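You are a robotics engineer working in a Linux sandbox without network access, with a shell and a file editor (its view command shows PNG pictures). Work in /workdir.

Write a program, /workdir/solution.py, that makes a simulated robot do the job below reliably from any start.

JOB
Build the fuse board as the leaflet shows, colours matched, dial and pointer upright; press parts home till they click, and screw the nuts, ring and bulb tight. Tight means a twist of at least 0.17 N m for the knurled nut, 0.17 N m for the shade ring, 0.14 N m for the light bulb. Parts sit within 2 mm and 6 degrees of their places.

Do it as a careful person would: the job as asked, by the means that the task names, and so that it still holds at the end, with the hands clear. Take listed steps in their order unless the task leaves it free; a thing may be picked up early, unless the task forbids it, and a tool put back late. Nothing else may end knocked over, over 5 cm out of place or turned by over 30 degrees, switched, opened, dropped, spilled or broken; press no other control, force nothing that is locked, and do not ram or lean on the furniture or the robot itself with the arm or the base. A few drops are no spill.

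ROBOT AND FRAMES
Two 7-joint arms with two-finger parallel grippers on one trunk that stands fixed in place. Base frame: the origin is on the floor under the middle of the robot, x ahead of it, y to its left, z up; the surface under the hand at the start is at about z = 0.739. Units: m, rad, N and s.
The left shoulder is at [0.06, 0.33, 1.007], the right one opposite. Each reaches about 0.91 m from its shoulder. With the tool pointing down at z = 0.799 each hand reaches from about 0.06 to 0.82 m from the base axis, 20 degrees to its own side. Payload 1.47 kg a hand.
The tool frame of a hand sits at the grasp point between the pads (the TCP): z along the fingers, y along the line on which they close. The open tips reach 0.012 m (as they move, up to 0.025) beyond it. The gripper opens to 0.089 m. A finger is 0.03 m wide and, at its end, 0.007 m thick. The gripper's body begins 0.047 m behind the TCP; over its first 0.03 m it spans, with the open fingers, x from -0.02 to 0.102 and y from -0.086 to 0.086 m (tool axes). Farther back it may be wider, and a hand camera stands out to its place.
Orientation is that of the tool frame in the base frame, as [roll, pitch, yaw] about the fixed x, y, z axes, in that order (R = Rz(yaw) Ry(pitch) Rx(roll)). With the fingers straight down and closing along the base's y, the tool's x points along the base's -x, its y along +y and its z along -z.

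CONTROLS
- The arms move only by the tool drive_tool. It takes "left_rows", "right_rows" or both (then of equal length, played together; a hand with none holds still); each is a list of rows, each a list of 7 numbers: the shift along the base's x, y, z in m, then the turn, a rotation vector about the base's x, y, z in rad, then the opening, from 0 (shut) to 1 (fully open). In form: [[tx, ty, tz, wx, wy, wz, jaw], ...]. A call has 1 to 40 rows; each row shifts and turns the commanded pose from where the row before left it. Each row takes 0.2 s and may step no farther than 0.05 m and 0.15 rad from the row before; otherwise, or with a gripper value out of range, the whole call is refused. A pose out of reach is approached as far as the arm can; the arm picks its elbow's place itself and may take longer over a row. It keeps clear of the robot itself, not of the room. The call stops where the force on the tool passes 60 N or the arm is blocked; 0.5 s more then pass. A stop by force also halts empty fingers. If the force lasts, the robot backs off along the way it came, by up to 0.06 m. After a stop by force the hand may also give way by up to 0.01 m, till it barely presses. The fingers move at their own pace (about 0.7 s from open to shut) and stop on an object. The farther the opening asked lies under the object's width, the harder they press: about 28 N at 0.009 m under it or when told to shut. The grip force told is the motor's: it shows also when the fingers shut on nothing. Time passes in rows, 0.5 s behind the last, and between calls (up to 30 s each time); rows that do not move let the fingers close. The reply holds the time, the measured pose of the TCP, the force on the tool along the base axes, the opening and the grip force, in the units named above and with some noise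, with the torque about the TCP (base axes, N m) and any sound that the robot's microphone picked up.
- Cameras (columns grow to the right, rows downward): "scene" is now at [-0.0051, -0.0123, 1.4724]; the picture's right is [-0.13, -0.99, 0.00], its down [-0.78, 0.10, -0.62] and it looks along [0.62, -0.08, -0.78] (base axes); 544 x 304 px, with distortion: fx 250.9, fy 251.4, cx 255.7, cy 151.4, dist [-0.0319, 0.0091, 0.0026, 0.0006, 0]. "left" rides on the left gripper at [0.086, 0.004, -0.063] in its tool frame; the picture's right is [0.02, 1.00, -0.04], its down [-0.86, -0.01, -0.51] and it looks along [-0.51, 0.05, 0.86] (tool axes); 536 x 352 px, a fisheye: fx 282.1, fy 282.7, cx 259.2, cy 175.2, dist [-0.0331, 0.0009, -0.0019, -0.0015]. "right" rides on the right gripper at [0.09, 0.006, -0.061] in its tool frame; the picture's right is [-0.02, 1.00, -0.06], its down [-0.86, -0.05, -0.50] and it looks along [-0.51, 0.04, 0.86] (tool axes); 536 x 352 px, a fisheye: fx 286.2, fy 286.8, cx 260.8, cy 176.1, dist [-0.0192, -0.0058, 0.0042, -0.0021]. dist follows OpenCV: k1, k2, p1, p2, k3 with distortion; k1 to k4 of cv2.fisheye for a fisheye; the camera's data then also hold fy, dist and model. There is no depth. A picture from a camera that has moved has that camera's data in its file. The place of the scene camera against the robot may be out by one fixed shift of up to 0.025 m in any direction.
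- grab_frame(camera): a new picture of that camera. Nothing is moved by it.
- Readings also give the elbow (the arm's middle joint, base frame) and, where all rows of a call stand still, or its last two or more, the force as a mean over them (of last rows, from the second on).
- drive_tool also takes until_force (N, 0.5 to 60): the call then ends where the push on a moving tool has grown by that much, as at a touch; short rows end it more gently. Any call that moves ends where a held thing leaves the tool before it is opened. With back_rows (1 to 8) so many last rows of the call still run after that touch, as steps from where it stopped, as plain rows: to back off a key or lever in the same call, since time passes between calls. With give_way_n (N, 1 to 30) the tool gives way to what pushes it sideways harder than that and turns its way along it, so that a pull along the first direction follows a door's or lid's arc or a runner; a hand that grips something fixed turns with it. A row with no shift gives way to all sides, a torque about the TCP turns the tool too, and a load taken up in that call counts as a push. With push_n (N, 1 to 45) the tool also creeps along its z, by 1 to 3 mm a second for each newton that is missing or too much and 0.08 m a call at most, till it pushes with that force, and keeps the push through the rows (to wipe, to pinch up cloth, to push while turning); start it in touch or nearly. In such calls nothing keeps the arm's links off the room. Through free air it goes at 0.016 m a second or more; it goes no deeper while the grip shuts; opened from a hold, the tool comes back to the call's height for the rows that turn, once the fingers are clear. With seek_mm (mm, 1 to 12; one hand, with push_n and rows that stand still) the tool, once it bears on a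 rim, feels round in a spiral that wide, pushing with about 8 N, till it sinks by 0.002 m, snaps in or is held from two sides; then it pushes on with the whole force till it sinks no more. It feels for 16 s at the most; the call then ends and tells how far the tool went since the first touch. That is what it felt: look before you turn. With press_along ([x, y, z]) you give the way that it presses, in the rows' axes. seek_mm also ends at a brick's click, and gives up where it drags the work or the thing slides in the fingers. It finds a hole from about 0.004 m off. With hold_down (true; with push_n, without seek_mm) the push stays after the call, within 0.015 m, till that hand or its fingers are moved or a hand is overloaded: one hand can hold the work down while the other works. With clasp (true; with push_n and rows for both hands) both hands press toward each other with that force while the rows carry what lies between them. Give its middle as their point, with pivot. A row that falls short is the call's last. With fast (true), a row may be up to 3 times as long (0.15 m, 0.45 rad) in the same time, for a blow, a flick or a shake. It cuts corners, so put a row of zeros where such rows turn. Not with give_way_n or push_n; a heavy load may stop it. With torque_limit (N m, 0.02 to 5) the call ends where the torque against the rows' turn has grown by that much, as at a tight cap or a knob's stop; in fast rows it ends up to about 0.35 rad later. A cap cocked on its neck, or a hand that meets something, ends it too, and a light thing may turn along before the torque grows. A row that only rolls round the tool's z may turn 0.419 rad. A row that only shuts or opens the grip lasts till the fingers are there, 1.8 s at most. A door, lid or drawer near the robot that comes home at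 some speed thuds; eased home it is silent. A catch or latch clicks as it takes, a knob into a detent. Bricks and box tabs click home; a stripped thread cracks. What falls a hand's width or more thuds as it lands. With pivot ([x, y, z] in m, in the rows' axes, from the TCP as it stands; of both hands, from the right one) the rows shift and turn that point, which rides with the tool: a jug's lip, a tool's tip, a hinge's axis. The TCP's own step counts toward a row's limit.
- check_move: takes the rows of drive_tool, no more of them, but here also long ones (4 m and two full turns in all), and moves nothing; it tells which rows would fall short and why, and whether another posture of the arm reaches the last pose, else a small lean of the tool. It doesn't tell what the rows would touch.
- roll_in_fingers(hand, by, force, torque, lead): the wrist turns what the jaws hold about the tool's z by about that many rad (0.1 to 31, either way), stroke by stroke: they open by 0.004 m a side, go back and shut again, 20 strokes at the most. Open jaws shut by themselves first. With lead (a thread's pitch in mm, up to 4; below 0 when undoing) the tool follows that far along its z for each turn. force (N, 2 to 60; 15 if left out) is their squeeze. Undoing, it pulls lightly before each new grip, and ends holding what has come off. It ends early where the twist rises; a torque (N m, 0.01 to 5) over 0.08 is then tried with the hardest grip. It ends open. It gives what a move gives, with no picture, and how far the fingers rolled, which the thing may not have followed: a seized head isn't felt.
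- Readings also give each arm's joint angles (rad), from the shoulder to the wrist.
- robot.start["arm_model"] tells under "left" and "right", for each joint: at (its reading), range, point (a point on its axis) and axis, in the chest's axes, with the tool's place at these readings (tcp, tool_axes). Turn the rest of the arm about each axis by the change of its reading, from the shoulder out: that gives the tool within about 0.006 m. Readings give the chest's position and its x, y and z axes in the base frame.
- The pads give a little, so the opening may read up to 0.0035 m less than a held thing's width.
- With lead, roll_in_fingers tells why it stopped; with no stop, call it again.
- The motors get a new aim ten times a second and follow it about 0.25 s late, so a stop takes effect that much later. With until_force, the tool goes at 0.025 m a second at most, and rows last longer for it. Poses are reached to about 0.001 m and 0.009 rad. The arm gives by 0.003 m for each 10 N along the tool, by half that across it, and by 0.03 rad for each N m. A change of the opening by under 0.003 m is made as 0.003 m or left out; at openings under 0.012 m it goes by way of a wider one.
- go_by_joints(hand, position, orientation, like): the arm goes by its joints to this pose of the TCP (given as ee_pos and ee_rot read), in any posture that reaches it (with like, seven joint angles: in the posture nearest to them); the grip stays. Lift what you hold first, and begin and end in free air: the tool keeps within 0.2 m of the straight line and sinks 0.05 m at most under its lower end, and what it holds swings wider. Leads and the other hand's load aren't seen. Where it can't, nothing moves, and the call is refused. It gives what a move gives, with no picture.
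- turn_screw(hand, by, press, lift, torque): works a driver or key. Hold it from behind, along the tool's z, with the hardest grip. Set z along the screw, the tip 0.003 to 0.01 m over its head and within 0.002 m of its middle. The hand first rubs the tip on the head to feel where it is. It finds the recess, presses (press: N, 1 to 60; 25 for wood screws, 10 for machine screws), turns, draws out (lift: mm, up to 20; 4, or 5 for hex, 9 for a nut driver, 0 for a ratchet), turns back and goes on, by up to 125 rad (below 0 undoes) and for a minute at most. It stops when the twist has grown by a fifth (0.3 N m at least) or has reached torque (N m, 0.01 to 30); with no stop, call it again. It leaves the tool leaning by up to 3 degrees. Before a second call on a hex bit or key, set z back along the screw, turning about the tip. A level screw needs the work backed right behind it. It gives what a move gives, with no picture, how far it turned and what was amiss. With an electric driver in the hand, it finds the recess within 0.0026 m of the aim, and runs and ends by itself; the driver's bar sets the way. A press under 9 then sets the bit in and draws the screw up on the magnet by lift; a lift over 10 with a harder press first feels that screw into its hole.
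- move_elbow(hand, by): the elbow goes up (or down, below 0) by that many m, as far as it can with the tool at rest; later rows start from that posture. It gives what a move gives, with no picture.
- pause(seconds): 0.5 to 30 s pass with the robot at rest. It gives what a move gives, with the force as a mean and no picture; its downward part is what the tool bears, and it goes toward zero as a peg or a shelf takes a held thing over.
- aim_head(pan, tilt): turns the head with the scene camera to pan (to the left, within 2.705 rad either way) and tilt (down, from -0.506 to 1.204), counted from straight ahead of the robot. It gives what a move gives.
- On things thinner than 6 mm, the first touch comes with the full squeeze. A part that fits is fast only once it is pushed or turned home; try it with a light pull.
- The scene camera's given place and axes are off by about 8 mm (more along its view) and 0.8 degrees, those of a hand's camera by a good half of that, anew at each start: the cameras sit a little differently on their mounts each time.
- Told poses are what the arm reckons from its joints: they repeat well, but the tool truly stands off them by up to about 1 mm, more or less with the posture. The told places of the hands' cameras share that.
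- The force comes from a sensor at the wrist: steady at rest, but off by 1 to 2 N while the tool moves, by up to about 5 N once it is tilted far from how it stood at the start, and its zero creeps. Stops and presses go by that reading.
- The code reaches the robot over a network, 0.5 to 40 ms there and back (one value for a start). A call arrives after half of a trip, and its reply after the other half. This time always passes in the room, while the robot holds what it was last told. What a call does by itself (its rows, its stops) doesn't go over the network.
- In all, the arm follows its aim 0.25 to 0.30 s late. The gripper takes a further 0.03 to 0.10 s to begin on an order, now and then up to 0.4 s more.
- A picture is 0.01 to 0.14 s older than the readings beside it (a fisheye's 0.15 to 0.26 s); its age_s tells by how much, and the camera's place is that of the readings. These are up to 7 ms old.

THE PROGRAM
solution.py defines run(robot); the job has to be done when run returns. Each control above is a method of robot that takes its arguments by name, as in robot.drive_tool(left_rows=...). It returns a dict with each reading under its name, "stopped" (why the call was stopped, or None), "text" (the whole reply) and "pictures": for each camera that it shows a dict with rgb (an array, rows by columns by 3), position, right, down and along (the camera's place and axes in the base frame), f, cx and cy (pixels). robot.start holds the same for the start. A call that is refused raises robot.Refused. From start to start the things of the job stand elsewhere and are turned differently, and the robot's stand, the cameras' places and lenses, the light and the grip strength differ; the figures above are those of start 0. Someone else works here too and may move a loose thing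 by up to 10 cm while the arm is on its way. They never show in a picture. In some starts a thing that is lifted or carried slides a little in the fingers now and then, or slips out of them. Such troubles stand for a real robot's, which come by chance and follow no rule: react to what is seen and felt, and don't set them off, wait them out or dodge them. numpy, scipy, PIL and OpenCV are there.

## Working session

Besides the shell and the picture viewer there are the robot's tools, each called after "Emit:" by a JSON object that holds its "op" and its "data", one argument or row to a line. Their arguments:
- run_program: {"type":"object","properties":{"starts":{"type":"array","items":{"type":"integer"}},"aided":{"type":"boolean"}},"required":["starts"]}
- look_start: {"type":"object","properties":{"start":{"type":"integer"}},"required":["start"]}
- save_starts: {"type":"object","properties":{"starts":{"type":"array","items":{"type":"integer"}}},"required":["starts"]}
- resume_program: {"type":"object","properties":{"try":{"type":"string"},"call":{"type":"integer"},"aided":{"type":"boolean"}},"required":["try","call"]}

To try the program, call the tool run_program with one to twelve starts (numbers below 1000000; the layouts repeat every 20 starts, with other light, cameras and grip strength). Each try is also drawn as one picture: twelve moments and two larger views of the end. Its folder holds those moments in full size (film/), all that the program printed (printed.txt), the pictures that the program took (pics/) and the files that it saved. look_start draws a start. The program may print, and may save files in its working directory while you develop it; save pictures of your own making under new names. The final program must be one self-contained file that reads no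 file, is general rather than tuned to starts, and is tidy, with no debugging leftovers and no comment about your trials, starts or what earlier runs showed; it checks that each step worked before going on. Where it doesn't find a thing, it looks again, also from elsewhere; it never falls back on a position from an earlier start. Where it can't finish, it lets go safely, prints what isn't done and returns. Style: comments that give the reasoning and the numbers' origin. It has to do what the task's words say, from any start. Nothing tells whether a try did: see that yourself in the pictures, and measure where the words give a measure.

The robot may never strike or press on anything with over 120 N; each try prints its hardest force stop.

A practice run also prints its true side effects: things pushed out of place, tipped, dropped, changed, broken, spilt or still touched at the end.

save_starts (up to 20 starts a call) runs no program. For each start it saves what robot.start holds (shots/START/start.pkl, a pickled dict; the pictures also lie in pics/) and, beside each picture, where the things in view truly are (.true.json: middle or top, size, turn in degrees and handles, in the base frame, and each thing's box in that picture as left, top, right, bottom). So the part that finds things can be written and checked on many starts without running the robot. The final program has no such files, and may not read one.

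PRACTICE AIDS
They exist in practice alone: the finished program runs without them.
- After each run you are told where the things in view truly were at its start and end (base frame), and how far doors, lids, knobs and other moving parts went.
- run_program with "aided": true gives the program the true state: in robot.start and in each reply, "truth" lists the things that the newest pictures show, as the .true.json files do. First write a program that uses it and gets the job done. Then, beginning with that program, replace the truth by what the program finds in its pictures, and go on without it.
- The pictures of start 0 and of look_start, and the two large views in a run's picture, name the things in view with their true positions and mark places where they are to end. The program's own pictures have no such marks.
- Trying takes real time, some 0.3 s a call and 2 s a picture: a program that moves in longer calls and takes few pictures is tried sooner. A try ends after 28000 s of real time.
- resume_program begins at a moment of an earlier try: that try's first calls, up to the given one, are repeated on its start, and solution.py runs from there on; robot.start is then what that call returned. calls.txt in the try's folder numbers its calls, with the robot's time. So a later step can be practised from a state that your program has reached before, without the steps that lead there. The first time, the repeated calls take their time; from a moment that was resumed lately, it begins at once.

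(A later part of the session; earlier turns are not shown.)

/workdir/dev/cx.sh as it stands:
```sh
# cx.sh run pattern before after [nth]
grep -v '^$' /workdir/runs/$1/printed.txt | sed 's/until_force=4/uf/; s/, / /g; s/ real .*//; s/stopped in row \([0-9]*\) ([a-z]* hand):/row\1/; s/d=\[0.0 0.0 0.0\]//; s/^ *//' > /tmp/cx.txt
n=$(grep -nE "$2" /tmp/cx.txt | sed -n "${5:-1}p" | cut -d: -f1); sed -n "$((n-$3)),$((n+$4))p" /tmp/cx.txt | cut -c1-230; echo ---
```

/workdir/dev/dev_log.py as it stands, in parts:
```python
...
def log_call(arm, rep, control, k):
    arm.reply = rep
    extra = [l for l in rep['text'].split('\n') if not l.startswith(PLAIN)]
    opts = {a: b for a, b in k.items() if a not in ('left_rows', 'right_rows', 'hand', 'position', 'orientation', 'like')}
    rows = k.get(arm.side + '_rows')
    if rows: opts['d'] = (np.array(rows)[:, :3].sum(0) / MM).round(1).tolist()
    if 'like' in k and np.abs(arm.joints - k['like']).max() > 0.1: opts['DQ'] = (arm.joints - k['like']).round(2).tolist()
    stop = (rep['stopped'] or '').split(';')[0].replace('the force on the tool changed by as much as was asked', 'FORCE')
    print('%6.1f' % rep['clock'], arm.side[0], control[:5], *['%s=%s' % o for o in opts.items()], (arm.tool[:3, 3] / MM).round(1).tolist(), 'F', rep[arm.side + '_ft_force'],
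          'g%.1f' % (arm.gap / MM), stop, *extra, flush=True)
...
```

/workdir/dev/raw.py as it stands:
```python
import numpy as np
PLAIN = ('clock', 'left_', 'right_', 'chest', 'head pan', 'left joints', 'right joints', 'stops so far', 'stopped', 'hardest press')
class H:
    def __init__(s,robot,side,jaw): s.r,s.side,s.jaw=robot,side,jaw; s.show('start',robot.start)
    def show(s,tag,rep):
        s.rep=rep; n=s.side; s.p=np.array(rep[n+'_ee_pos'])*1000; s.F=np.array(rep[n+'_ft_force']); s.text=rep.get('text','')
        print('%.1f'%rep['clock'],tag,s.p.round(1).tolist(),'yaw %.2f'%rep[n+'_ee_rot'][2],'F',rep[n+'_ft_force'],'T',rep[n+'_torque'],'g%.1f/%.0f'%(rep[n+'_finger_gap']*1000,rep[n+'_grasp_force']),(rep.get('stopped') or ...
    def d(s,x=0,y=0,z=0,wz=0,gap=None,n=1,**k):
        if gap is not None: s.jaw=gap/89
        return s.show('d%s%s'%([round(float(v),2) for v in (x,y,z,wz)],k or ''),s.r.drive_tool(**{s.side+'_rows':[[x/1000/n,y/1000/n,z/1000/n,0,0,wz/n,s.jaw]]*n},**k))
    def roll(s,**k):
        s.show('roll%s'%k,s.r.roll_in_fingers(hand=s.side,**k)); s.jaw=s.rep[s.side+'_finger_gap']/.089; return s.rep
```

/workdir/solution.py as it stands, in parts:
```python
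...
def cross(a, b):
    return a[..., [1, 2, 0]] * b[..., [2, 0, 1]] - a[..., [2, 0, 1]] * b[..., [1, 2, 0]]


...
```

```bash
cd /workdir && bash dev/cx.sh 018_start2 'PUSHED ON' 8 2;  bash dev/cx.sh 018_start11 'PUSHED ON' 7 2; bash dev/cx.sh 018_start11 'SHIFT BOARD' 0 16; for r in 13 9; do grep -E 'roll_|heard|PRESS|twists|insert|trying|fastened|@ call' runs/018_start$r/printed.txt | sed 's/^ *//; s/by=31 torque=[0-9.]* lead=[0-9.]*//; s/the twist at the wrist rose to the torque asked for/TQ/g; s/it has come off its thread and is still held/OFF/g' | cut -c1-140 | sed -n '6,24p'; done
```

```text
106.0 r drive uf d=[-0.4 -0.6 -43.5] [723.8 -33.0 849.0] F [0.1 0.2 0.2] g0.0 
107.7 r drive uf d=[0.1 0.1 -10.1] [724.2 -33.1 844.1] F [0.3 0.2 0.6] g0.0 row6 FORCE
108.9 r drive d=[-2.5 -1.1 -6.0] [722.9 -33.3 844.1] F [0.8 0.4 6.2] g0.0 
110.1 r drive d=[-2.2 -1.0 -6.0] [722.1 -33.8 843.8] F [1.3 0.6 11.9] g0.0 
111.3 r drive d=[-2.0 -0.9 -6.0] [721.7 -33.2 842.9] F [1.7 1.3 16.6] g0.0 
112.5 r drive d=[-1.8 -0.6 -6.0] [721.5 -33.4 842.9] F [3.0 1.8 22.1] g0.0 
113.7 r drive d=[-1.1 -0.3 -6.0] [721.6 -33.4 842.8] F [2.8 0.7 28.0] g0.0 
116.8 r drive push_n=45 press_along=[-0.23286277292540247 -0.11968783263240558 -0.9651164446003365]  [722.6 -33.9 844.2] F [-0.3 -0.5 2.9] g0.0 row10 the arm was blocked
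PUSHED ON [-0.6 -0.7  2.3] False
117.6 r drive d=[0.3 -0.0 1.3] [722.6 -33.8 844.3] F [0.2 -0.2 2.1] g0.0 
118.8 r drive uf d=[1.3 0.9 -5.4] [722.8 -33.4 844.1] F [0.4 0.0 1.4] g0.0 row3 FORCE
---
89.7 r drive uf d=[-0.5 -0.8 -10.3] [735.2 -58.3 844.6] F [-0.5 -0.4 0.4] g0.0 row5 FORCE
90.8 r drive d=[-2.5 -1.0 -6.0] [734.4 -58.6 844.5] F [1.0 0.0 5.9] g0.0 
91.9 r drive d=[-1.8 -0.8 -6.0] [734.1 -58.7 844.3] F [0.5 0.6 11.6] g0.0 
93.0 r drive d=[-2.0 -0.5 -6.0] [733.3 -59.3 843.4] F [1.3 0.1 17.1] g0.0 
94.2 r drive d=[-1.6 -0.8 -6.0] [733.2 -59.3 843.3] F [0.0 0.6 22.6] g0.0 
95.3 r drive d=[-2.3 -0.5 -6.0] [733.0 -59.3 843.3] F [1.0 0.6 28.0] g0.0 
98.3 r drive push_n=45 press_along=[-0.2651403746406261 -0.08665085381068705 -0.9603083937998184]  [734.8 -56.5 838.4] F [-2.5 -0.9 2.9] g0.0 row10 the arm was blocked heard: snap
PUSHED ON [-2.  -0.5  2.5] True
99.0 r drive d=[-0.2 0.0 1.4] [734.8 -56.6 838.6] F [0.1 -0.2 1.1] g0.0 
PRESS lamp holder lean 8 touch 1.3 end -4.7 0
---
SHIFT BOARD [-0.02 -0.01] -6.999999999999999
103.8 r drive  [734.9 -56.1 892.3] F [-0.3 0.0 0.0] g88.7 
105.8 r go_by [628.8 -55.5 888.4] F [-0.1 -0.2 0.0] g88.7 
106.5 r drive  [629.4 -55.1 889.0] F [-0.1 -0.1 -0.1] g88.7 
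picture 16
board moved [-0.5 -0.3] -0.2 agree 0.84
107.8 r drive d=[-1.0 -0.1 -0.4] [628.0 -55.5 888.7] F [-0.1 0.0 -0.1] g38.8 
111.3 r drive uf d=[0.4 0.3 -72.1] [628.4 -55.2 815.9] F [0.0 -0.1 0.1] g38.8 
112.7 r drive uf d=[-0.0 -0.0 -7.3] [628.2 -55.1 808.8] F [-0.1 0.0 -0.2] g38.8 
113.8 r drive  [628.2 -55.1 808.8] F [-0.1 0.1 -0.2] g0.0 
116.1 r drive until_force=20 d=[-33.4 -3.6 -0.2] [599.2 -59.9 811.7] F [6.1 0.0 0.9] g0.0 
117.4 r drive  [599.2 -60.0 811.7] F [-0.2 0.0 -0.2] g38.0 
118.7 r drive d=[0.0 0.0 76.9] [594.4 -58.8 886.0] F [-0.1 0.1 -0.2] g38.0 
119.8 r drive  [594.5 -58.7 886.1] F [-0.3 0.1 0.0] g88.7 
120.5 r drive  [594.5 -58.7 886.1] F [-0.3 0.0 -0.2] g88.7 
picture 17
board moved [4.8 6.7] 0.78 agree 0.24
---
@ call 78
@ call 93
insert left 12.6 of 27.7
237.3 l roll_  [559.2, 203.6, 811.1] F [0.2, -0.4, 0.5] g60.0 TQ fingers rolled: 13.491 strokes: 7 stopped: TQ
twists [0.26 0.28]
PRESS shade ring lean 0 touch 2.1 end 2.1 0
fastened shade ring None
@ call 132
@ call 148
insert left 10.1 of 18.1
338.4 l roll_  [560.2, 204.3, 861.0] F [-0.6, 1.3, 1.5] g42.0 OFF heard: pop fingers rolled: 2.793 strokes: 2 stopped: OFF
339.4 l drive d=[0.0, 0.0, 0.0] [560.1, 204.1, 861.0] F [-0.1, -0.3, 1.0] g54.8  heard: snap
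twists [0.01 0.01 0.01 0.02 0.01 0.02 0.02 0.01 0.01 0.01 0.02 0.01 0.01 0.   0.01]
400.2 l roll_  [559.3, 204.0, 857.6] F [-0.2, -0.3, 1.2] g42.8 OFF heard: pop fingers rolled: 7.47 strokes: 5 stopped: OFF
twists [ 0.    0.    0.01  0.   -0.01  0.    0.    0.    0.    0.01  0.    0.02  0.01  0.    0.  ]
480.8 l roll_  [559.4, 205.7, 858.1] F [-0.1, 0.0, 1.2] g63.5  fingers rolled: 18.326 strokes: 7
twists [-0.01 -0.01 -0.01  0.    0.    0.01  0.   -0.01 -0.01  0.   -0.01  0.   -0.01 -0.01  0.  ]
PRESS light bulb lean 0 touch -0.4 end -1.5 -1
PRESS light bulb lean 0 touch -1.5 end -1.4 -1
@ call 80
insert left 25.5 of 30.7
157.3 r roll_  [669.2, -89.1, 827.0] F [0.4, 0.0, -0.1] g64.8 TQ fingers rolled: 0.017 strokes: 2 stopped: TQ
twists [0.08 0.1  0.18 0.17 0.23 0.17 0.23 0.24]
PRESS shade ring lean 0 touch 27.0 end 27.0 0
199.1 r roll_  [669.6, -89.0, 846.2] F [0.1, 0.1, 0.1] g67.2 TQ fingers rolled: 0.017 strokes: 2 stopped: TQ
twists [ 0.06  0.1   0.09  0.07  0.1   0.06  0.09  0.05  0.08  0.12  0.04  0.04  0.    0.   -0.01]
PRESS shade ring lean 0 touch 7.0 end 7.0 0
288.4 r roll_  [669.5, -89.9, 821.5] F [0.2, -0.2, -0.2] g67.2 TQ fingers rolled: 11.449 strokes: 6 stopped: TQ
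twists [0.14 0.52 0.51]
PRESS shade ring lean 0 touch 1.9 end 1.9 0
fastened shade ring None
@ call 199
insert left 12.2 of 20.1
373.3 r roll_  [671.5, -92.4, 877.3] F [3.5, -1.6, 0.1] g47.3 OFF heard: pop fingers rolled: 5.411 strokes: 3 stopped: OFF
twists [-0.01 -0.01  0.   -0.01  0.   -0.01  0.01  0.01  0.    0.    0.01  0.    0.    0.02  0.04]
453.4 r roll_  [679.2, -91.0, 872.2] F [0.3, -0.3, -0.3] g68.3  fingers rolled: 15.533 strokes: 6
twists [0.01 0.   0.01 0.   0.   0.01 0.   0.   0.   0.01 0.   0.   0.01 0.   0.  ]
532.5 r roll_  [679.6, -89.5, 872.0] F [0.3, -0.2, -0.4] g69.5  fingers rolled: 15.533 strokes: 6
```

```bash
cd /workdir && grep -B1 roll_in runs/018_start13/calls.txt | head -6; grep -B1 roll_in runs/018_start9/calls.txt | sed -n 10,11p; grep ' 107.7 ' runs/018_start2/calls.txt; (cat dev/raw.py; cat <<'EOF'
def run(robot):
    h=H(robot,'left',54.8/89)
    h.d(gap=0)
    # turn on slowly with the hardest grip
    for i in range(6):
        h.d(z=-3.6*.4/6.28,wz=-.4,n=3)
        if 'pop' in h.text: break
    h.d(gap=55); h.d(wz=2.4,n=6); h.d(gap=0)
    for ax in ((1,0,0),(0,1,0),(0,0,1)):
        k=0
        for i in range(7):
            h.d(*ax); k+=1
            if 'pop' in h.text: break
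        h.d(*(-k*np.array(ax))); h.d(gap=55); h.d(gap=0)
    print('\n'*2500)
EOF
) > solution.py
```

```text
115 168.5 s drive_tool
116 237.3 s roll_in_fingers
--
182 332.0 s drive_tool
183 338.4 s roll_in_fingers
--
232 355.6 s drive_tool
233 373.3 s roll_in_fingers
70 107.7 s drive_tool
```

Emit:
{"op": "resume_program", "data": {
  "try": "018_start13",
  "call": 182
}}

```text
start 13: the program ran to its end; ended at 365 s after 33 calls; force stops 0; side effects: fb bulb is still touched; picture: runs/019_start13/film.png
truly, at the start (base frame, m): fuse board middle [0.443, 0.147, 0.768], turned -1.0 degrees; neutral block middle [0.554, -0.061, 0.744], turned 19.0 degrees; brass link middle [0.694, 0.08, 0.741], turned -87.0 degrees; blue-marked fuse base middle [0.714, 0.575, 0.749], turned 103.0 degrees; blue-marked fuse carrier middle [0.387, 0.38, 0.748], turned -154.0 degrees; pilot lamp middle [0.677, 0.459, 0.749], turned -8.0 degrees; red-marked fuse base middle [0.668, -0.1, 0.749], turned 6.0 degrees; red-marked fuse carrier middle [0.695, 0.165, 0.748], turned -92.0 degrees; pilot lamp middle [0.645, 0.22, 0.749], turned -11.0 degrees; yellow-marked fuse base middle [0.54, 0.364, 0.749], turned 12.0 degrees; yellow-marked fuse carrier middle [0.728, 0.283, 0.748], turned 77.0 degrees; pilot lamp middle [0.501, 0.535, 0.749], turned 122.0 degrees; voltmeter middle [0.672, -0.328, 0.751], turned 140.0 degrees; selector knob middle [0.589, 0.415, 0.746], turned 5.0 degrees; cable bush middle [0.435, -0.29, 0.745], turned 29.0 degrees; cable bush middle [0.433, -0.149, 0.745], turned -72.0 degrees
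truly, at the end (base frame, m): fuse board middle [0.443, 0.148, 0.768], turned -1.0 degrees; neutral block middle [0.554, -0.061, 0.744], turned 19.0 degrees; brass link middle [0.694, 0.08, 0.741], turned -87.0 degrees; blue-marked fuse base middle [0.714, 0.575, 0.749], turned 103.0 degrees; blue-marked fuse carrier middle [0.387, 0.38, 0.748], turned -154.0 degrees; pilot lamp middle [0.677, 0.459, 0.749], turned -8.0 degrees; red-marked fuse base middle [0.668, -0.1, 0.749], turned 6.0 degrees; red-marked fuse carrier middle [0.695, 0.165, 0.748], turned -92.0 degrees; pilot lamp middle [0.645, 0.22, 0.749], turned -11.0 degrees; yellow-marked fuse base middle [0.54, 0.364, 0.749], turned 12.0 degrees; yellow-marked fuse carrier middle [0.728, 0.283, 0.748], turned 77.0 degrees; pilot lamp middle [0.501, 0.535, 0.749], turned 122.0 degrees; voltmeter middle [0.672, -0.328, 0.751], turned 140.0 degrees; selector knob middle [0.589, 0.415, 0.746], turned 5.0 degrees; cable bush middle [0.435, -0.29, 0.745], turned 29.0 degrees; cable bush middle [0.433, -0.149, 0.745], turned -72.0 degrees
```

```bash
cd /workdir && cat > dev/o.sh <<'EOF'
grep -v '^$' /workdir/runs/$(ls /workdir/runs | tail -1)/printed.txt | sed 's/, / /g; s/\.0\b//g; s/^[0-9.]* //; s/stopped in row//; s/fingers rolled/rolled/' | cut -c1-${1:-150}
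EOF
bash dev/o.sh
```

```text
start [558.5 203.5 862.2] yaw -0.03 F [-0.4 -0.1 0.9] T [0 -0.03 -0.02] g54.5/0 
d[0 0 0 0] [558.3 203.8 862.1] yaw -0.03 F [-0.5 2.2 1.3] T [0.09 0.07 -0.02] g42/28 
d[0 0 -0.23 -0.4] [558.9 204.1 862] yaw -0.43 F [-0.3 2.7 1] T [0.05 0.02 0.01] g42/27 
d[0 0 -0.23 -0.4] [559.1 204.3 861.7] yaw -0.83 F [-0.5 2.5 0.9] T [0.05 -0.01 0] g42/28 
d[0 0 -0.23 -0.4] [559.3 204.5 861.5] yaw -1.23 F [1.5 2.9 0.8] T [0.02 -0.02 0.01] g42/28 
d[0 0 -0.23 -0.4] [559.4 203.6 861.6] yaw -1.62 F [0.9 2.4 1] T [0.21 -0.09 -0.01] g42/28  heard: pop
d[0 0 0 0] [559.1 203.4 861.7] yaw -1.62 F [-0.3 -0.2 0.9] T [0.02 -0.01 -0.03] g54.8/0  heard: snap
d[0 0 0 2.4] [559.3 203.2 861.9] yaw 0.78 F [-0.3 -0.2 1.1] T [0.02 -0.03 -0.03] g54.8/0 
d[0 0 0 0] [559.1 203.2 861.9] yaw 0.78 F [-0.2 -0.1 1.1] T [0.01 0 0] g42.5/28 
d[1 0 0 0] [559.2 203.2 861.9] yaw 0.78 F [-2.7 0 1.9] T [0.02 0.03 0] g42.5/28 
d[1 0 0 0] [560.4 203.6 861.9] yaw 0.78 F [-2.5 0.2 1.3] T [0.03 0.17 -0.02] g42.5/28  heard: pop
d[-2 0 0 0] [559.1 203.6 861.7] yaw 0.78 F [-0.1 -0.4 1.1] T [0.05 0 -0.02] g42.5/28 
d[0 0 0 0] [559.1 203.5 861.7] yaw 0.78 F [-0.1 -0.4 1] T [0.05 0.01 -0.02] g55.3/0 
d[0 0 0 0] [559.2 203.3 862] yaw 0.78 F [-0.2 -0.5 1] T [-0.02 0 -0.02] g42/28 
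d[0 1 0 0] [559 203.7 861.9] yaw 0.78 F [0.2 -1.8 1] T [-0.08 -0.04 -0.02] g42/28 
d[0 1 0 0] [558.9 203.9 861.8] yaw 0.78 F [0.4 -2.7 0.9] T [-0.18 -0.05 -0.03] g42/28 
d[0 1 0 0] [558.8 204.2 861.8] yaw 0.77 F [0.7 -3.7 0.8] T [-0.28 -0.08 -0.02] g42/28 
d[0 1 0 0] [558.7 204.9 861.9] yaw 0.77 F [1.1 -4.8 0.7] T [-0.37 -0.09 -0.03] g42/28 
d[0 1 0 0] [558.6 205.5 862.1] yaw 0.77 F [1 -5.2 0.9] T [-0.43 -0.12 -0.03] g42/27 
d[0 1 0 0] [559 205.8 862] yaw 0.77 F [-0.3 -6 2.4] T [-0.42 -0.04 -0.03] g42/28 
d[0 1 0 0] [559 205.8 862] yaw 0.77 F [0 -6 2.2] T [-0.41 -0.04 -0.03] g42/27 
d[0 -7 0 0] [559.3 204.4 861.7] yaw 0.78 F [-0.3 0 2.5] T [0 -0.01 -0.03] g42/28 
d[0 0 0 0] [558.9 203.4 861.3] yaw 0.78 F [-0.3 -0.2 0.9] T [0.02 0 -0.03] g54.8/0 
d[0 0 0 0] [558.9 203.4 861.3] yaw 0.78 F [-0.3 -0.1 0.9] T [0.01 -0.02 -0.03] g42/28 
d[0 0 1 0] [558.9 203.4 862.3] yaw 0.78 F [-0.2 -0.5 0.5] T [0.06 0 -0.03] g42/27 
d[0 0 1 0] [558.9 203.3 863.2] yaw 0.78 F [-0.1 -0.2 0.5] T [0.03 0.02 -0.03] g42/27 
d[0 0 1 0] [559.4 203.2 864.1] yaw 0.78 F [-0.1 -0.3 0.4] T [0.04 0.02 -0.04] g42/27 
d[0 0 1 0] [559.2 203.3 864.8] yaw 0.78 F [-0.2 -0.2 0.4] T [0.02 0 -0.04] g42/28 
d[0 0 1 0] [559.2 203.4 866] yaw 0.78 F [-0.2 -0.3 0.4] T [0.03 0.01 -0.04] g42/27 
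d[0 0 1 0] [559.3 203.5 867.4] yaw 0.78 F [-0.3 -0.2 0.3] T [0.02 -0.01 -0.04] g42/28 
d[0 0 1 0] [558.3 203.2 868.4] yaw 0.78 F [-0.4 -0.3 0.2] T [0.03 -0.02 -0.04] g42/28 
d[0 0 -7 0] [558.5 203.2 861.3] yaw 0.78 F [-0.1 0 1.5] T [0.01 -0.01 -0.01] g42/28 
d[0 0 0 0] [558.5 203.2 861.3] yaw 0.78 F [-0.4 -0.2 1] T [0.02 -0.02 -0.01] g54.8/0 
d[0 0 0 0] [558.6 203.1 861.5] yaw 0.78 F [-0.4 -0.3 1.1] T [0.02 -0.03 -0.01] g42/28 
```

```bash
cd /workdir && (cat dev/raw.py; cat <<'EOF'
def run(robot):
    h=H(robot,'left',54.8/89)
    h.d(y=1.5); h.d(gap=0)
    h.d(x=-3,y=.8,z=-8,n=3)
    for i in range(3):
        h.d(z=-3.6*.8/6.28,wz=-.8,n=4)
    def side(ax,n=6):
        k=0
        for i in range(n):
            h.d(*ax); k+=1
            if 'pop' in h.text: break
        p='pop' in h.text
        h.d(*(-k*np.array(ax))); return p
    p=side((1.5,0,0),5) or side((0,-1.5,0),5)
    h.d(x=3,y=-.8,z=8,n=3)
    if not p: p=side((0,0,1.5),6) or side((1,0,0))
    for up in (14,40):
        h.d(z=up,n=3); h.d(z=-up-2,n=up//2,until_force=4); h.d(gap=55); z=h.p[2]
        h.d(z=45,n=2); h.d(gap=0); h.d(z=-25,n=12,until_force=4); h.d(x=-7,y=2,z=-18,n=6); s='snap' in h.text; h.d(x=7,y=-2,z=18,n=3); h.d(z=15); h.d(gap=55); h.d(z=z-h.p[2],n=10,until_force=4); h.d(gap=0)
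        if s: break
    print('\n'*2500)
EOF
) > solution.py
```

```text
(no output)
```

Emit:
{"op": "resume_program", "data": {
  "try": "018_start13",
  "call": 182
}}

```text
start 13: the program ran to its end; ended at 400 s after 57 calls; force stops 0; side effects: fb bulb is still touched; picture: runs/020_start13/film.png
truly, at the start (base frame, m): fuse board middle [0.443, 0.147, 0.768], turned -1.0 degrees; neutral block middle [0.554, -0.061, 0.744], turned 19.0 degrees; brass link middle [0.694, 0.08, 0.741], turned -87.0 degrees; blue-marked fuse base middle [0.714, 0.575, 0.749], turned 103.0 degrees; blue-marked fuse carrier middle [0.387, 0.38, 0.748], turned -154.0 degrees; pilot lamp middle [0.677, 0.459, 0.749], turned -8.0 degrees; red-marked fuse base middle [0.668, -0.1, 0.749], turned 6.0 degrees; red-marked fuse carrier middle [0.695, 0.165, 0.748], turned -92.0 degrees; pilot lamp middle [0.645, 0.22, 0.749], turned -11.0 degrees; yellow-marked fuse base middle [0.54, 0.364, 0.749], turned 12.0 degrees; yellow-marked fuse carrier middle [0.728, 0.283, 0.748], turned 77.0 degrees; pilot lamp middle [0.501, 0.535, 0.749], turned 122.0 degrees; voltmeter middle [0.672, -0.328, 0.751], turned 140.0 degrees; selector knob middle [0.589, 0.415, 0.746], turned 5.0 degrees; cable bush middle [0.435, -0.29, 0.745], turned 29.0 degrees; cable bush middle [0.433, -0.149, 0.745], turned -72.0 degrees
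truly, at the end (base frame, m): fuse board middle [0.442, 0.148, 0.768], turned -1.0 degrees; neutral block middle [0.554, -0.061, 0.744], turned 19.0 degrees; brass link middle [0.694, 0.08, 0.741], turned -87.0 degrees; blue-marked fuse base middle [0.714, 0.575, 0.749], turned 103.0 degrees; blue-marked fuse carrier middle [0.387, 0.38, 0.748], turned -154.0 degrees; pilot lamp middle [0.677, 0.459, 0.749], turned -8.0 degrees; red-marked fuse base middle [0.668, -0.1, 0.749], turned 6.0 degrees; red-marked fuse carrier middle [0.695, 0.165, 0.748], turned -92.0 degrees; pilot lamp middle [0.645, 0.22, 0.749], turned -11.0 degrees; yellow-marked fuse base middle [0.54, 0.364, 0.749], turned 12.0 degrees; yellow-marked fuse carrier middle [0.728, 0.283, 0.748], turned 77.0 degrees; pilot lamp middle [0.501, 0.535, 0.749], turned 122.0 degrees; voltmeter middle [0.672, -0.328, 0.751], turned 140.0 degrees; selector knob middle [0.589, 0.415, 0.746], turned 5.0 degrees; cable bush middle [0.435, -0.29, 0.745], turned 29.0 degrees; cable bush middle [0.433, -0.149, 0.745], turned -72.0 degrees
```

```bash
cd /workdir && bash dev/o.sh | sed 's/yaw [-0-9.]* //; s/the force on the tool changed by as much as was asked/FORCE/'
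```

```text
start [558.5 203.5 862.2] F [-0.4 -0.1 0.9] T [0 -0.03 -0.02] g54.5/0 
d[0 1.5 0 0] [558.6 204.8 862.2] F [-0.1 -0.2 0.9] T [0.03 0.02 -0.02] g54.5/0 
d[0 0 0 0] [558.8 204.3 862.8] F [0.3 -2.9 0.8] T [0.07 -0.17 -0.01] g42/28 
d[-3 0.8 -8 0] [558.6 204.3 862.8] F [-0.5 -3 14.1] T [0.14 0.09 -0.02] g42/28  heard: pop
d[0 0 -0.46 -0.8] [558.7 204.9 862.1] F [-1.1 -1.7 13.5] T [0.2 0.05 0] g42/28 
d[0 0 -0.46 -0.8] [559.4 205.2 861.6] F [1.8 -1.7 11.7] T [-0.03 0 -0.01] g42/28 
d[0 0 -0.46 -0.8] [559.8 205 861.2] F [2.5 -2.5 11.1] T [-0.14 0.05 0] g42/28 
d[1.5 0 0 0] [560.1 204.7 861.3] F [0.9 -1.7 12.2] T [-0.07 0.13 -0.02] g42/28 
d[1.5 0 0 0] [560.3 204.7 861.3] F [-4.6 -1.2 14.9] T [-0.06 0.12 -0.03] g42/28 
d[1.5 0 0 0] [560.6 204.8 861.4] F [-6.8 -1.1 16.1] T [-0.05 0.19 -0.06] g42/28 
d[1.5 0 0 0] [561.5 204.8 861.3] F [-8 -1.1 16.4] T [-0.03 0.29 -0.06] g42/28 
d[1.5 0 0 0] [562 204.8 861.4] F [-10 -1 17.1] T [-0.01 0.42 -0.06] g42/28 
d[-7.5 -0 -0 0] [560 205 861.3] F [3 -2.1 10.7] T [-0.05 -0.02 -0.03] g42/28 
d[0 -1.5 0 0] [560.3 204.9 861.2] F [2.4 -0.3 11.8] T [0 0.06 -0.04] g42/27 
d[0 -1.5 0 0] [560.1 204.8 861.2] F [2.8 1 11.7] T [0.04 -0.01 -0.04] g42/28 
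d[0 -1.5 0 0] [560.2 204.6 861.3] F [2 3.4 12.3] T [0.09 0 -0.04] g42/28 
d[0 -1.5 0 0] [560.2 204.2 861.2] F [1.5 4.6 12.8] T [0.17 0 -0.04] g42/27 
d[0 -1.5 0 0] [560.2 203.9 861.3] F [0.5 5.8 13.4] T [0.23 -0.03 -0.03] g42/28 
d[-0 7.5 -0 0] [560.1 204.7 861.1] F [2.4 -2 11.3] T [0.01 0.02 -0.01] g42/27 
d[3 -0.8 8 0] [559.7 204.7 861.1] F [2 -1.7 0.9] T [-0.1 -0.2 -0.02] g42/28 
d[0 0 1.5 0] [559.9 204.6 863.5] F [1.8 -0.9 1.1] T [-0.04 -0.2 -0.03] g42/28 
d[0 0 1.5 0] [559.6 204.5 863.7] F [3 -0.8 -0.9] T [-0.03 -0.3 -0.03] g42/27 
d[0 0 1.5 0] [559.2 204.6 864.9] F [2.8 -0.8 -0.6] T [0 -0.27 -0.04] g42/28 
d[0 0 1.5 0] [558.8 204.4 866.4] F [2.9 -0.6 -1] T [-0.03 -0.29 -0.03] g42/28 
d[0 0 1.5 0] [558.9 205.1 868.4] F [0.3 -0.3 0.2] T [0.02 -0.04 -0.03] g42/28 
d[0 0 1.5 0] [558.5 205 870.4] F [-0.2 -0.2 0.3] T [0.02 0 -0.03] g42/28 
d[-0 -0 -9 0] [559.7 204.8 862.5] F [-0.2 -0.6 3.3] T [-0.04 0.03 -0.03] g42/27 
d[1 0 0 0] [559.7 204.7 862.4] F [-0.3 -0.4 3.9] T [-0.03 -0.01 -0.04] g42/28 
d[1 0 0 0] [560.2 204.9 862.3] F [-0.9 -0.6 4.1] T [0.01 0.05 -0.03] g42/28 
d[1 0 0 0] [560.5 204.8 862.3] F [-1.8 -0.3 4.5] T [-0.01 0.1 -0.03] g42/27 
d[1 0 0 0] [561.5 204.4 862.4] F [-3.3 -0.3 4.9] T [0.01 0.23 -0.04] g42/28 
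d[1 0 0 0] [562 204.4 862.4] F [-5.3 -0.1 6.1] T [-0.01 0.36 -0.03] g42/27 
d[1 0 0 0] [561.9 204.5 862.3] F [-5.9 -0.1 6.2] T [0 0.39 -0.04] g42/28 
d[-6 0 0 0] [559.3 204.8 862.2] F [1.6 -0.8 3.1] T [-0.03 -0.14 -0.04] g42/28 
d[0 0 14 0] [558.3 204.8 875.2] F [-0.2 -0.2 0.4] T [0.02 -0.01 -0.03] g42/27 
d[0 0 -16 0]{'until_force': 4} [559.1 204.7 862.8] F [-0.3 -0.4 1.7] T [0.01 -0.02 -0.03] g42/28  7 (left hand): the force on the tool chang
d[0 0 0 0] [558.8 204.8 862.5] F [-0.3 -0.4 1] T [0.05 -0.01 -0.03] g55.3/0 
d[0 0 45 0] [558.4 205.3 907.1] F [-0.3 -0.3 0.9] T [0.05 -0.01 -0.03] g55.3/0 
d[0 0 0 0] [558.5 205.3 907.2] F [-0.4 -0.4 1] T [0.06 -0.03 -0.03] g0/23 
d[0 0 -25 0]{'until_force': 4} [559.7 204.8 890.2] F [-0.3 -0.3 1.6] T [0.03 0 -0.02] g0/23  11 (left hand): the force on the tool changed
d[-7 2 -18 0] [558.2 205.3 888.6] F [-0.9 0.4 26.3] T [0.07 0.07 -0.06] g0/22 
d[7 -2 18 0] [558.3 205.3 889.6] F [-0.3 -0.4 0.9] T [0.06 -0.02 -0.03] g0/22 
d[0 0 15 0] [557.8 204.8 904.9] F [-0.4 -0.6 1] T [0.08 -0.01 -0.04] g0/23 
d[0 0 0 0] [558.5 204.5 904.6] F [-0.3 -0.2 0.7] T [0.02 -0.01 -0.03] g55.3/0 
d[0 0 -42.1 0]{'until_force': 4} [558.3 204.8 862.2] F [-0.3 -0.4 1.1] T [0.04 -0.01 -0.04] g55.3/0 
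d[0 0 0 0] [558.4 204.7 862.5] F [-0.3 -0.4 1.1] T [0.04 -0.02 -0.03] g42/27 
d[0 0 40 0] [558.1 204.5 903.2] F [-0.4 -0.4 0.2] T [0.06 -0.02 -0.03] g42/28 
d[0 0 -42 0]{'until_force': 4} [558.5 204.4 864.1] F [-0.2 -0.1 0.8] T [0.02 0.01 -0.04] g42/28  20 (left hand): the force on the tool chang
d[0 0 0 0] [558.5 204.4 864] F [-0.1 -0.3 1.1] T [0.03 0.02 -0.03] g55.3/0 
d[0 0 45 0] [558.2 205 908.5] F [-0.2 -0.5 1] T [0.05 0 -0.02] g55.3/0 
d[0 0 0 0] [558.3 204.8 908.7] F [-0.2 -0.4 1.1] T [0.05 0.01 -0.02] g0/18 
d[0 0 -25 0]{'until_force': 4} [558.9 204.7 890.2] F [-0.1 0 1.8] T [0 0.03 -0.03] g0/17  11 (left hand): the force on the tool changed
d[-7 2 -18 0] [557.6 204.9 888.6] F [-0.7 0.6 25.5] T [0.04 0.09 -0.03] g0/22 
d[7 -2 18 0] [557.8 204.9 889.6] F [-0.1 -0.4 1] T [0.04 0.01 -0.02] g0/18 
d[0 0 15 0] [558.5 204.2 904.6] F [-0.2 -0.1 1] T [0 0 -0.03] g0/17 
d[0 0 0 0] [558.6 204.3 904.5] F [-0.2 -0.1 1] T [0 -0.01 -0.03] g54.8/0 
d[0 0 -40.5 0]{'until_force': 4} [558.3 203.8 864.9] F [-0.2 -0.3 1.2] T [0.03 -0.01 -0.01] g54.8/0 
d[0 0 0 0] [558 204.6 865.2] F [0 -0.3 1] T [0.03 0.01 -0.01] g42/28 
```

```bash
cd /workdir && grep -h 'heard' runs/018_start13/printed.txt runs/018_start9/printed.txt runs/018_start11/printed.txt runs/018_start19/printed.txt | awk '{printf "%s %s %s; ", $1, $3, substr($0,index($0,"heard:")+7,12)}'; (cat dev/raw.py; cat <<'EOF'
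def run(robot):
    h=H(robot,'left',54.8/89); show=h.show
    def quiet(tag,rep):
        h.rep=rep; h.p=np.array(rep['left_ee_pos'])*1000; h.F=np.array(rep['left_ft_force']); h.text=rep['text']; return rep
    h.show=quiet
    W=lambda: np.r_[h.F,h.rep['left_torque']]
    def M(tag=''):
        w=W()-zero; m=w[3:]+np.cross([0,0,.088],w[:3]); print(tag,h.p.round(1).tolist(),'F',w[:3].round(1).tolist(),'M',m.round(2).tolist(),'g%.1f'%(h.rep['left_finger_gap']*1000),*[l for l in h.text.split('\n') if l.startswith('heard')]); return np.r_[m[1]/.088*.35,-m[0]/.088*.35,.3*w[2]],m[2]
    done=False
    for stroke in range(4):
        h.d(wz=2.4 if stroke==0 else 4.8,n=12); h.d(n=4); zero=W(); print(h.rep['left_joint angles'])
        for g in (44.5,43.5):
            h.d(gap=g); s,_=M('g'); h.d(*s*1.3,gap=48)
        h.d(gap=0); s,_=M('shut')
        for i in range(12):
            h.d(*(s-[0,0,.23]),wz=-.4,n=2); s,t=M()
            if t>.15: done=True; break
        h.d(gap=50)
        if done: break
    h.d(n=4); zero=W(); h.d(gap=0)
    for i in range(14):
        h.d(x=.35); M('side')
        if 'pop' in h.text: break
    h.d(gap=50); M()
    print('\n'*2500)
EOF
) > solution.py
```

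```text
106.9 drive snap; 338.4 roll_ pop fingers ; 339.4 drive snap; 400.2 roll_ pop fingers ; 103.5 drive snap; 373.3 roll_ pop fingers ; 98.3 drive snap; 331.9 roll_ pop fingers ; 332.8 drive snap; 746.8 drive snap; 791.2 drive snap; 835.6 drive snap; 912.1 drive snap; 101.6 drive snap; 373.5 roll_ pop fingers ; 374.4 drive snap; 512.0 drive snap; 597.5 drive snap; 649.9 drive snap; 698.1 drive snap; 
```

Emit:
{"op": "resume_program", "data": {
  "try": "018_start13",
  "call": 182
}}

```text
start 13: the program ran to its end; ended at 439 s after 97 calls; force stops 0; side effects: the hand isn't clear of fb bulb; picture: runs/021_start13/film.png
truly, at the start (base frame, m): fuse board middle [0.443, 0.147, 0.768], turned -1.0 degrees; neutral block middle [0.554, -0.061, 0.744], turned 19.0 degrees; brass link middle [0.694, 0.08, 0.741], turned -87.0 degrees; blue-marked fuse base middle [0.714, 0.575, 0.749], turned 103.0 degrees; blue-marked fuse carrier middle [0.387, 0.38, 0.748], turned -154.0 degrees; pilot lamp middle [0.677, 0.459, 0.749], turned -8.0 degrees; red-marked fuse base middle [0.668, -0.1, 0.749], turned 6.0 degrees; red-marked fuse carrier middle [0.695, 0.165, 0.748], turned -92.0 degrees; pilot lamp middle [0.645, 0.22, 0.749], turned -11.0 degrees; yellow-marked fuse base middle [0.54, 0.364, 0.749], turned 12.0 degrees; yellow-marked fuse carrier middle [0.728, 0.283, 0.748], turned 77.0 degrees; pilot lamp middle [0.501, 0.535, 0.749], turned 122.0 degrees; voltmeter middle [0.672, -0.328, 0.751], turned 140.0 degrees; selector knob middle [0.589, 0.415, 0.746], turned 5.0 degrees; cable bush middle [0.435, -0.29, 0.745], turned 29.0 degrees; cable bush middle [0.433, -0.149, 0.745], turned -72.0 degrees
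truly, at the end (base frame, m): fuse board middle [0.443, 0.148, 0.768], turned -2.0 degrees; neutral block middle [0.554, -0.061, 0.744], turned 19.0 degrees; brass link middle [0.694, 0.08, 0.741], turned -87.0 degrees; blue-marked fuse base middle [0.714, 0.575, 0.749], turned 103.0 degrees; blue-marked fuse carrier middle [0.387, 0.38, 0.748], turned -154.0 degrees; pilot lamp middle [0.677, 0.459, 0.749], turned -8.0 degrees; red-marked fuse base middle [0.668, -0.1, 0.749], turned 6.0 degrees; red-marked fuse carrier middle [0.695, 0.165, 0.748], turned -92.0 degrees; pilot lamp middle [0.645, 0.22, 0.749], turned -11.0 degrees; yellow-marked fuse base middle [0.54, 0.364, 0.749], turned 12.0 degrees; yellow-marked fuse carrier middle [0.728, 0.283, 0.748], turned 77.0 degrees; pilot lamp middle [0.501, 0.535, 0.749], turned 122.0 degrees; voltmeter middle [0.672, -0.328, 0.751], turned 140.0 degrees; selector knob middle [0.589, 0.415, 0.746], turned 5.0 degrees; cable bush middle [0.435, -0.29, 0.745], turned 29.0 degrees; cable bush middle [0.433, -0.149, 0.745], turned -72.0 degrees
```

```bash
cd /workdir && bash dev/o.sh | sed 's/\[55/[/; s/ 20\([0-9]\)/ \1/; s/ 8[56]\([0-9]\)/ \1/; s/ g42$//; s/0\././g'
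```

```text
start [8.5 3.5 2.2] yaw -.03 F [-.4 -.1 .9] T [0 -.03 -.02] g54.5/0 
[1.367 .756 -1.318 1.96 .826 1.119 2.066]
g [8.1 3.3 2.7] F [-.1 .1 .1] M [-.01 -.04 -.01] g44.5
g [8.5 3.3 2.9] F [.7 .7 0] M [-.05 .04 -.02] g43.5
shut [8.9 3.7 3.2] F [-.3 .4 2.5] M [-.07 .02 .02] g42.5
[9.2 3.9 3] F [.3 .6 .2] M [-.1 .02 0] g42.5
[9.4 4 2.7] F [.6 .2 -.1] M [-.06 .11 -.01] g42.5
[9.6 3.8 2.5] F [.4 .4 .1] M [-.07 .05 -.01] g42.5
[9.7 4.2 2.3] F [.4 -1.1 -.2] M [.12 .13 .01] g42.5
[9.9 4 2.1] F [.5 -.6 -.3] M [.01 .05 -.01] g42.5
[9.9 3.8 1.8] F [.2 -.4 -.1] M [-.03 .02 0] g42.5
[9.8 3.9 1.6] F [1.1 -2.6 -.1] M [.23 .09 0] g42.5
[9.9 3.7 1.4] F [-.3 -.9 .1] M [.04 -.02 0] g42.5
[9.9 3.5 1.1] F [-3 -.3 .9] M [.01 -.25 .02] g42.5
[9.4 3.4 .9] F [-.7 -.1 -.2] M [-.05 -.08 0] g42.5
[8.9 3.4 2.2] F [.6 -.5 .4] M [.1 .04 -.01] g42.5 heard: pop
[9.1 3.1 2] F [-.3 0 2.4] M [-.02 0 -.01] g42.5
[1.354 .747 -1.304 1.957 .819 1.115 2.073]
g [9 3.3 1.5] F [.1 0 .1] M [0 .02 0] g44.5
g [9.1 3.3 1.5] F [.1 -.1 .1] M [.03 .02 0] g43.2
shut [9.3 3.3 1.6] F [0 0 2.6] M [-.01 .04 0] g42.8
[9.6 3 1.7] F [-.6 -.1 .7] M [-.02 .05 .01] g42.8
[9.2 3.2 1.7] F [-.9 .4 .5] M [.01 -.02 0] g42.8
[9.3 3.5 1.6] F [-1.7 .3 .4] M [.06 .07 .01] g42.8
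[9.5 3.4 1.4] F [-2 1.7 -.1] M [.05 .02 .02] g42.8
[9.6 3.7 1.1] F [-2.4 2.1 .6] M [.05 .02 .02] g42.8
[56.1 3.6 1] F [-1.3 3.5 .1] M [-.03 .01 .02] g42.8
[56.3 3.4 1] F [-1 2.6 .1] M [.06 .02 .01] g42.8
[56.2 3.1 .9] F [-.5 3.3 .5] M [-.06 -0 0] g42.8
[56.1 2.9 1] F [.6 1.5 0] M [-.01 0 -.01] g42.8
[56.1 2.6 1] F [.1 -.1 .4] M [-.01 .09 0] g42.8
[56.1 2.8 .9] F [-.2 .2 .5] M [-.01 0 -.01] g42.8
[9.8 2.8 .9] F [0 .1 .4] M [-.01 0 -.01] g42.8
[1.353 .747 -1.299 1.957 .819 1.107 2.075]
g [56.1 2.6 .8] F [0 .1 .1] M [-.01 -.01 0] g44.5
g [56.1 2.6 .8] F [0 0 -.1] M [.01 -.01 0] g43.5
shut [56.2 2.6 .9] F [-.2 .1 2.4] M [-.03 -.03 0] g42.8
[9.7 2.5 .9] F [-.2 -.2 .5] M [-.01 -.04 .01] g42.8
[9.6 2.2 1] F [.2 -.1 .4] M [-0 .07 0] g42.8
[9.5 2.3 .8] F [-2.5 -.5 .8] M [-.01 -.03 .02] g42.8
[9.1 3 .7] F [-2.7 -.2 .9] M [-.02 -.03 .02] g42.8
[9 3.4 .6] F [-1.9 1.2 .4] M [-.03 -.04 .01] g42.8
[9.2 3.1 .7] F [-1 1.6 .1] M [-0 -.04 .02] g42.8
[9.3 3.6 .4] F [-.6 3 .5] M [-.07 -.09 .02] g42.8
[9.3 3.8 .4] F [-.1 3.1 .1] M [-.04 -.01 .02] g42.8
[9.3 3.6 .3] F [.9 2 1.7] M [-.06 -.02 0] g42.8
[9 3.8 .4] F [1.8 1.6 .2] M [.01 -.04 .01] g42.8
[9.1 3.4 .5] F [2.5 .9 0] M [-.02 -.04 0] g42.8
[8.9 3.1 .4] F [2.5 1 1.4] M [-.05 .01 .01] g42.8
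[1.36 .754 -1.306 1.962 .824 1.11 2.07]
g [8.6 3.7 9.9] F [.1 .1 .1] M [-.02 .02 0] g44.5
g [8.6 3.7 9.9] F [.1 .1 0] M [-.03 .02 0] g43.5
shut [8.6 3.7 0] F [.1 .1 0] M [-.03 .02 0] g42.8
[8.8 3.9 0] F [.4 .4 .1] M [-.08 .05 -.01] g42.8
[8.6 4 9.9] F [1.1 .9 .1] M [-.05 .03 .01] g42.8
[9.1 4 9.9] F [.4 .1 2.2] M [0 .12 0] g42.8
[9 4 9.9] F [.7 .2 .3] M [-.02 .03 -.01] g42.8
[9.1 3.8 9.9] F [.7 .3 .2] M [-.08 .03 0] g42.8
[56.1 4.2 9.9] F [.2 -.2 1.8] M [-.03 .02 .01] g42.8
[9.8 4.6 0] F [1 -1.6 0] M [-.02 .04 .01] g42.8
[9.8 4.4 0] F [.5 -1.6 0] M [-.02 .04 0] g42.8
[56.2 4.4 9.9] F [.5 -.4 .5] M [-.04 .02 0] g42.8
[56.1 4.6 9.8] F [.6 -1.2 .1] M [-.02 .01 .01] g42.8
[56.2 4.3 9.6] F [-.4 -1.6 1.7] M [-.02 -.07 .01] g42.8
[560 4.3 9.5] F [.6 -2.6 .1] M [-.03 -.04 .01] g42.8
side [9.7 5.3 9.6] F [0 0 .1] M [.01 0 0] g42.5
side [56.4 5.2 9.4] F [-.6 -.3 .2] M [.02 .03 .01] g42.5
side [56.4 5.2 9.4] F [-.8 -.4 .2] M [.05 .02 .01] g42.5
side [56.5 5.3 9.4] F [-.7 -.2 .1] M [.02 .02 .01] g42.5
side [56.9 5.3 9.4] F [-2.1 -.3 .6] M [.02 .01 .01] g42.5
side [561.1 5.4 9.6] F [-2 -.3 .4] M [.03 -.01 .01] g42.5
side [561.1 5.4 9.6] F [-1.8 -.1 .3] M [.02 0 .01] g42.5
side [561.4 5.2 9.6] F [-2.8 .9 .6] M [-.02 0 .01] g42.5
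side [561.6 5.4 9.6] F [-2.7 .2 .6] M [-.01 .01 0] g42.5
side [561.7 5.7 9.5] F [-2.7 .3 .5] M [-.01 -.02 .01] g42.5
side [562.2 5.6 9.6] F [-3.1 1.1 .3] M [.02 -.02 .03] g42.5
side [562.5 5.9 9.7] F [-4.5 1.1 1.7] M [.01 -.04 .02] g42.5
side [562.6 6 9.7] F [-4.3 1.2 1.5] M [.02 -.04 .01] g42.5
side [562.7 6.1 9.7] F [-4.2 1.2 1.4] M [.02 -.02 0] g42.5
[562.8 6.1 9.7] F [.2 -.1 .1] M [.01 .04 .01] g5.5
```

```bash
cd /workdir && ls && wc -l src/*.py dev/*.py && ls runs | tail -20
```

```text
cache
dev
pics
runs
shots
solution.py
src
start0
t.py
v
    95 src/a_head.py
   276 src/b_shapes.py
   193 src/c_view.py
    73 src/d_kin.py
   166 src/e_bench.py
   259 src/f_arm.py
   121 src/g_kinds.py
   163 src/h_find.py
   197 src/i_plan.py
   246 src/j_scene.py
   162 src/k_errand.py
   338 src/l_job.py
    83 dev/base.py
     9 dev/build.py
     5 dev/cache.py
     8 dev/crop.py
   109 dev/dev_log.py
     9 dev/ed.py
    10 dev/fake.py
    11 dev/inhand.py
    31 dev/inv.py
    38 dev/load.py
    46 dev/measure.py
     8 dev/only.py
     8 dev/pics.py
    27 dev/plan_all.py
    26 dev/plan_test.py
    21 dev/prep.py
    13 dev/presses.py
    12 dev/raw.py
    20 dev/replay.py
    22 dev/seats.py
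    13 dev/show.py
    15 dev/sum.py
    54 dev/x1.py
    25 dev/x2.py
    84 dev/x_lib.py
  2996 total
012_start5
013_start5
014_start0
015_start0
016_start13
017_start0
017_start13
017_start2
017_start5
017_start6
017_start9
018_start11
018_start13
018_start19
018_start2
018_start5
018_start9
019_start13
020_start13
021_start13
```

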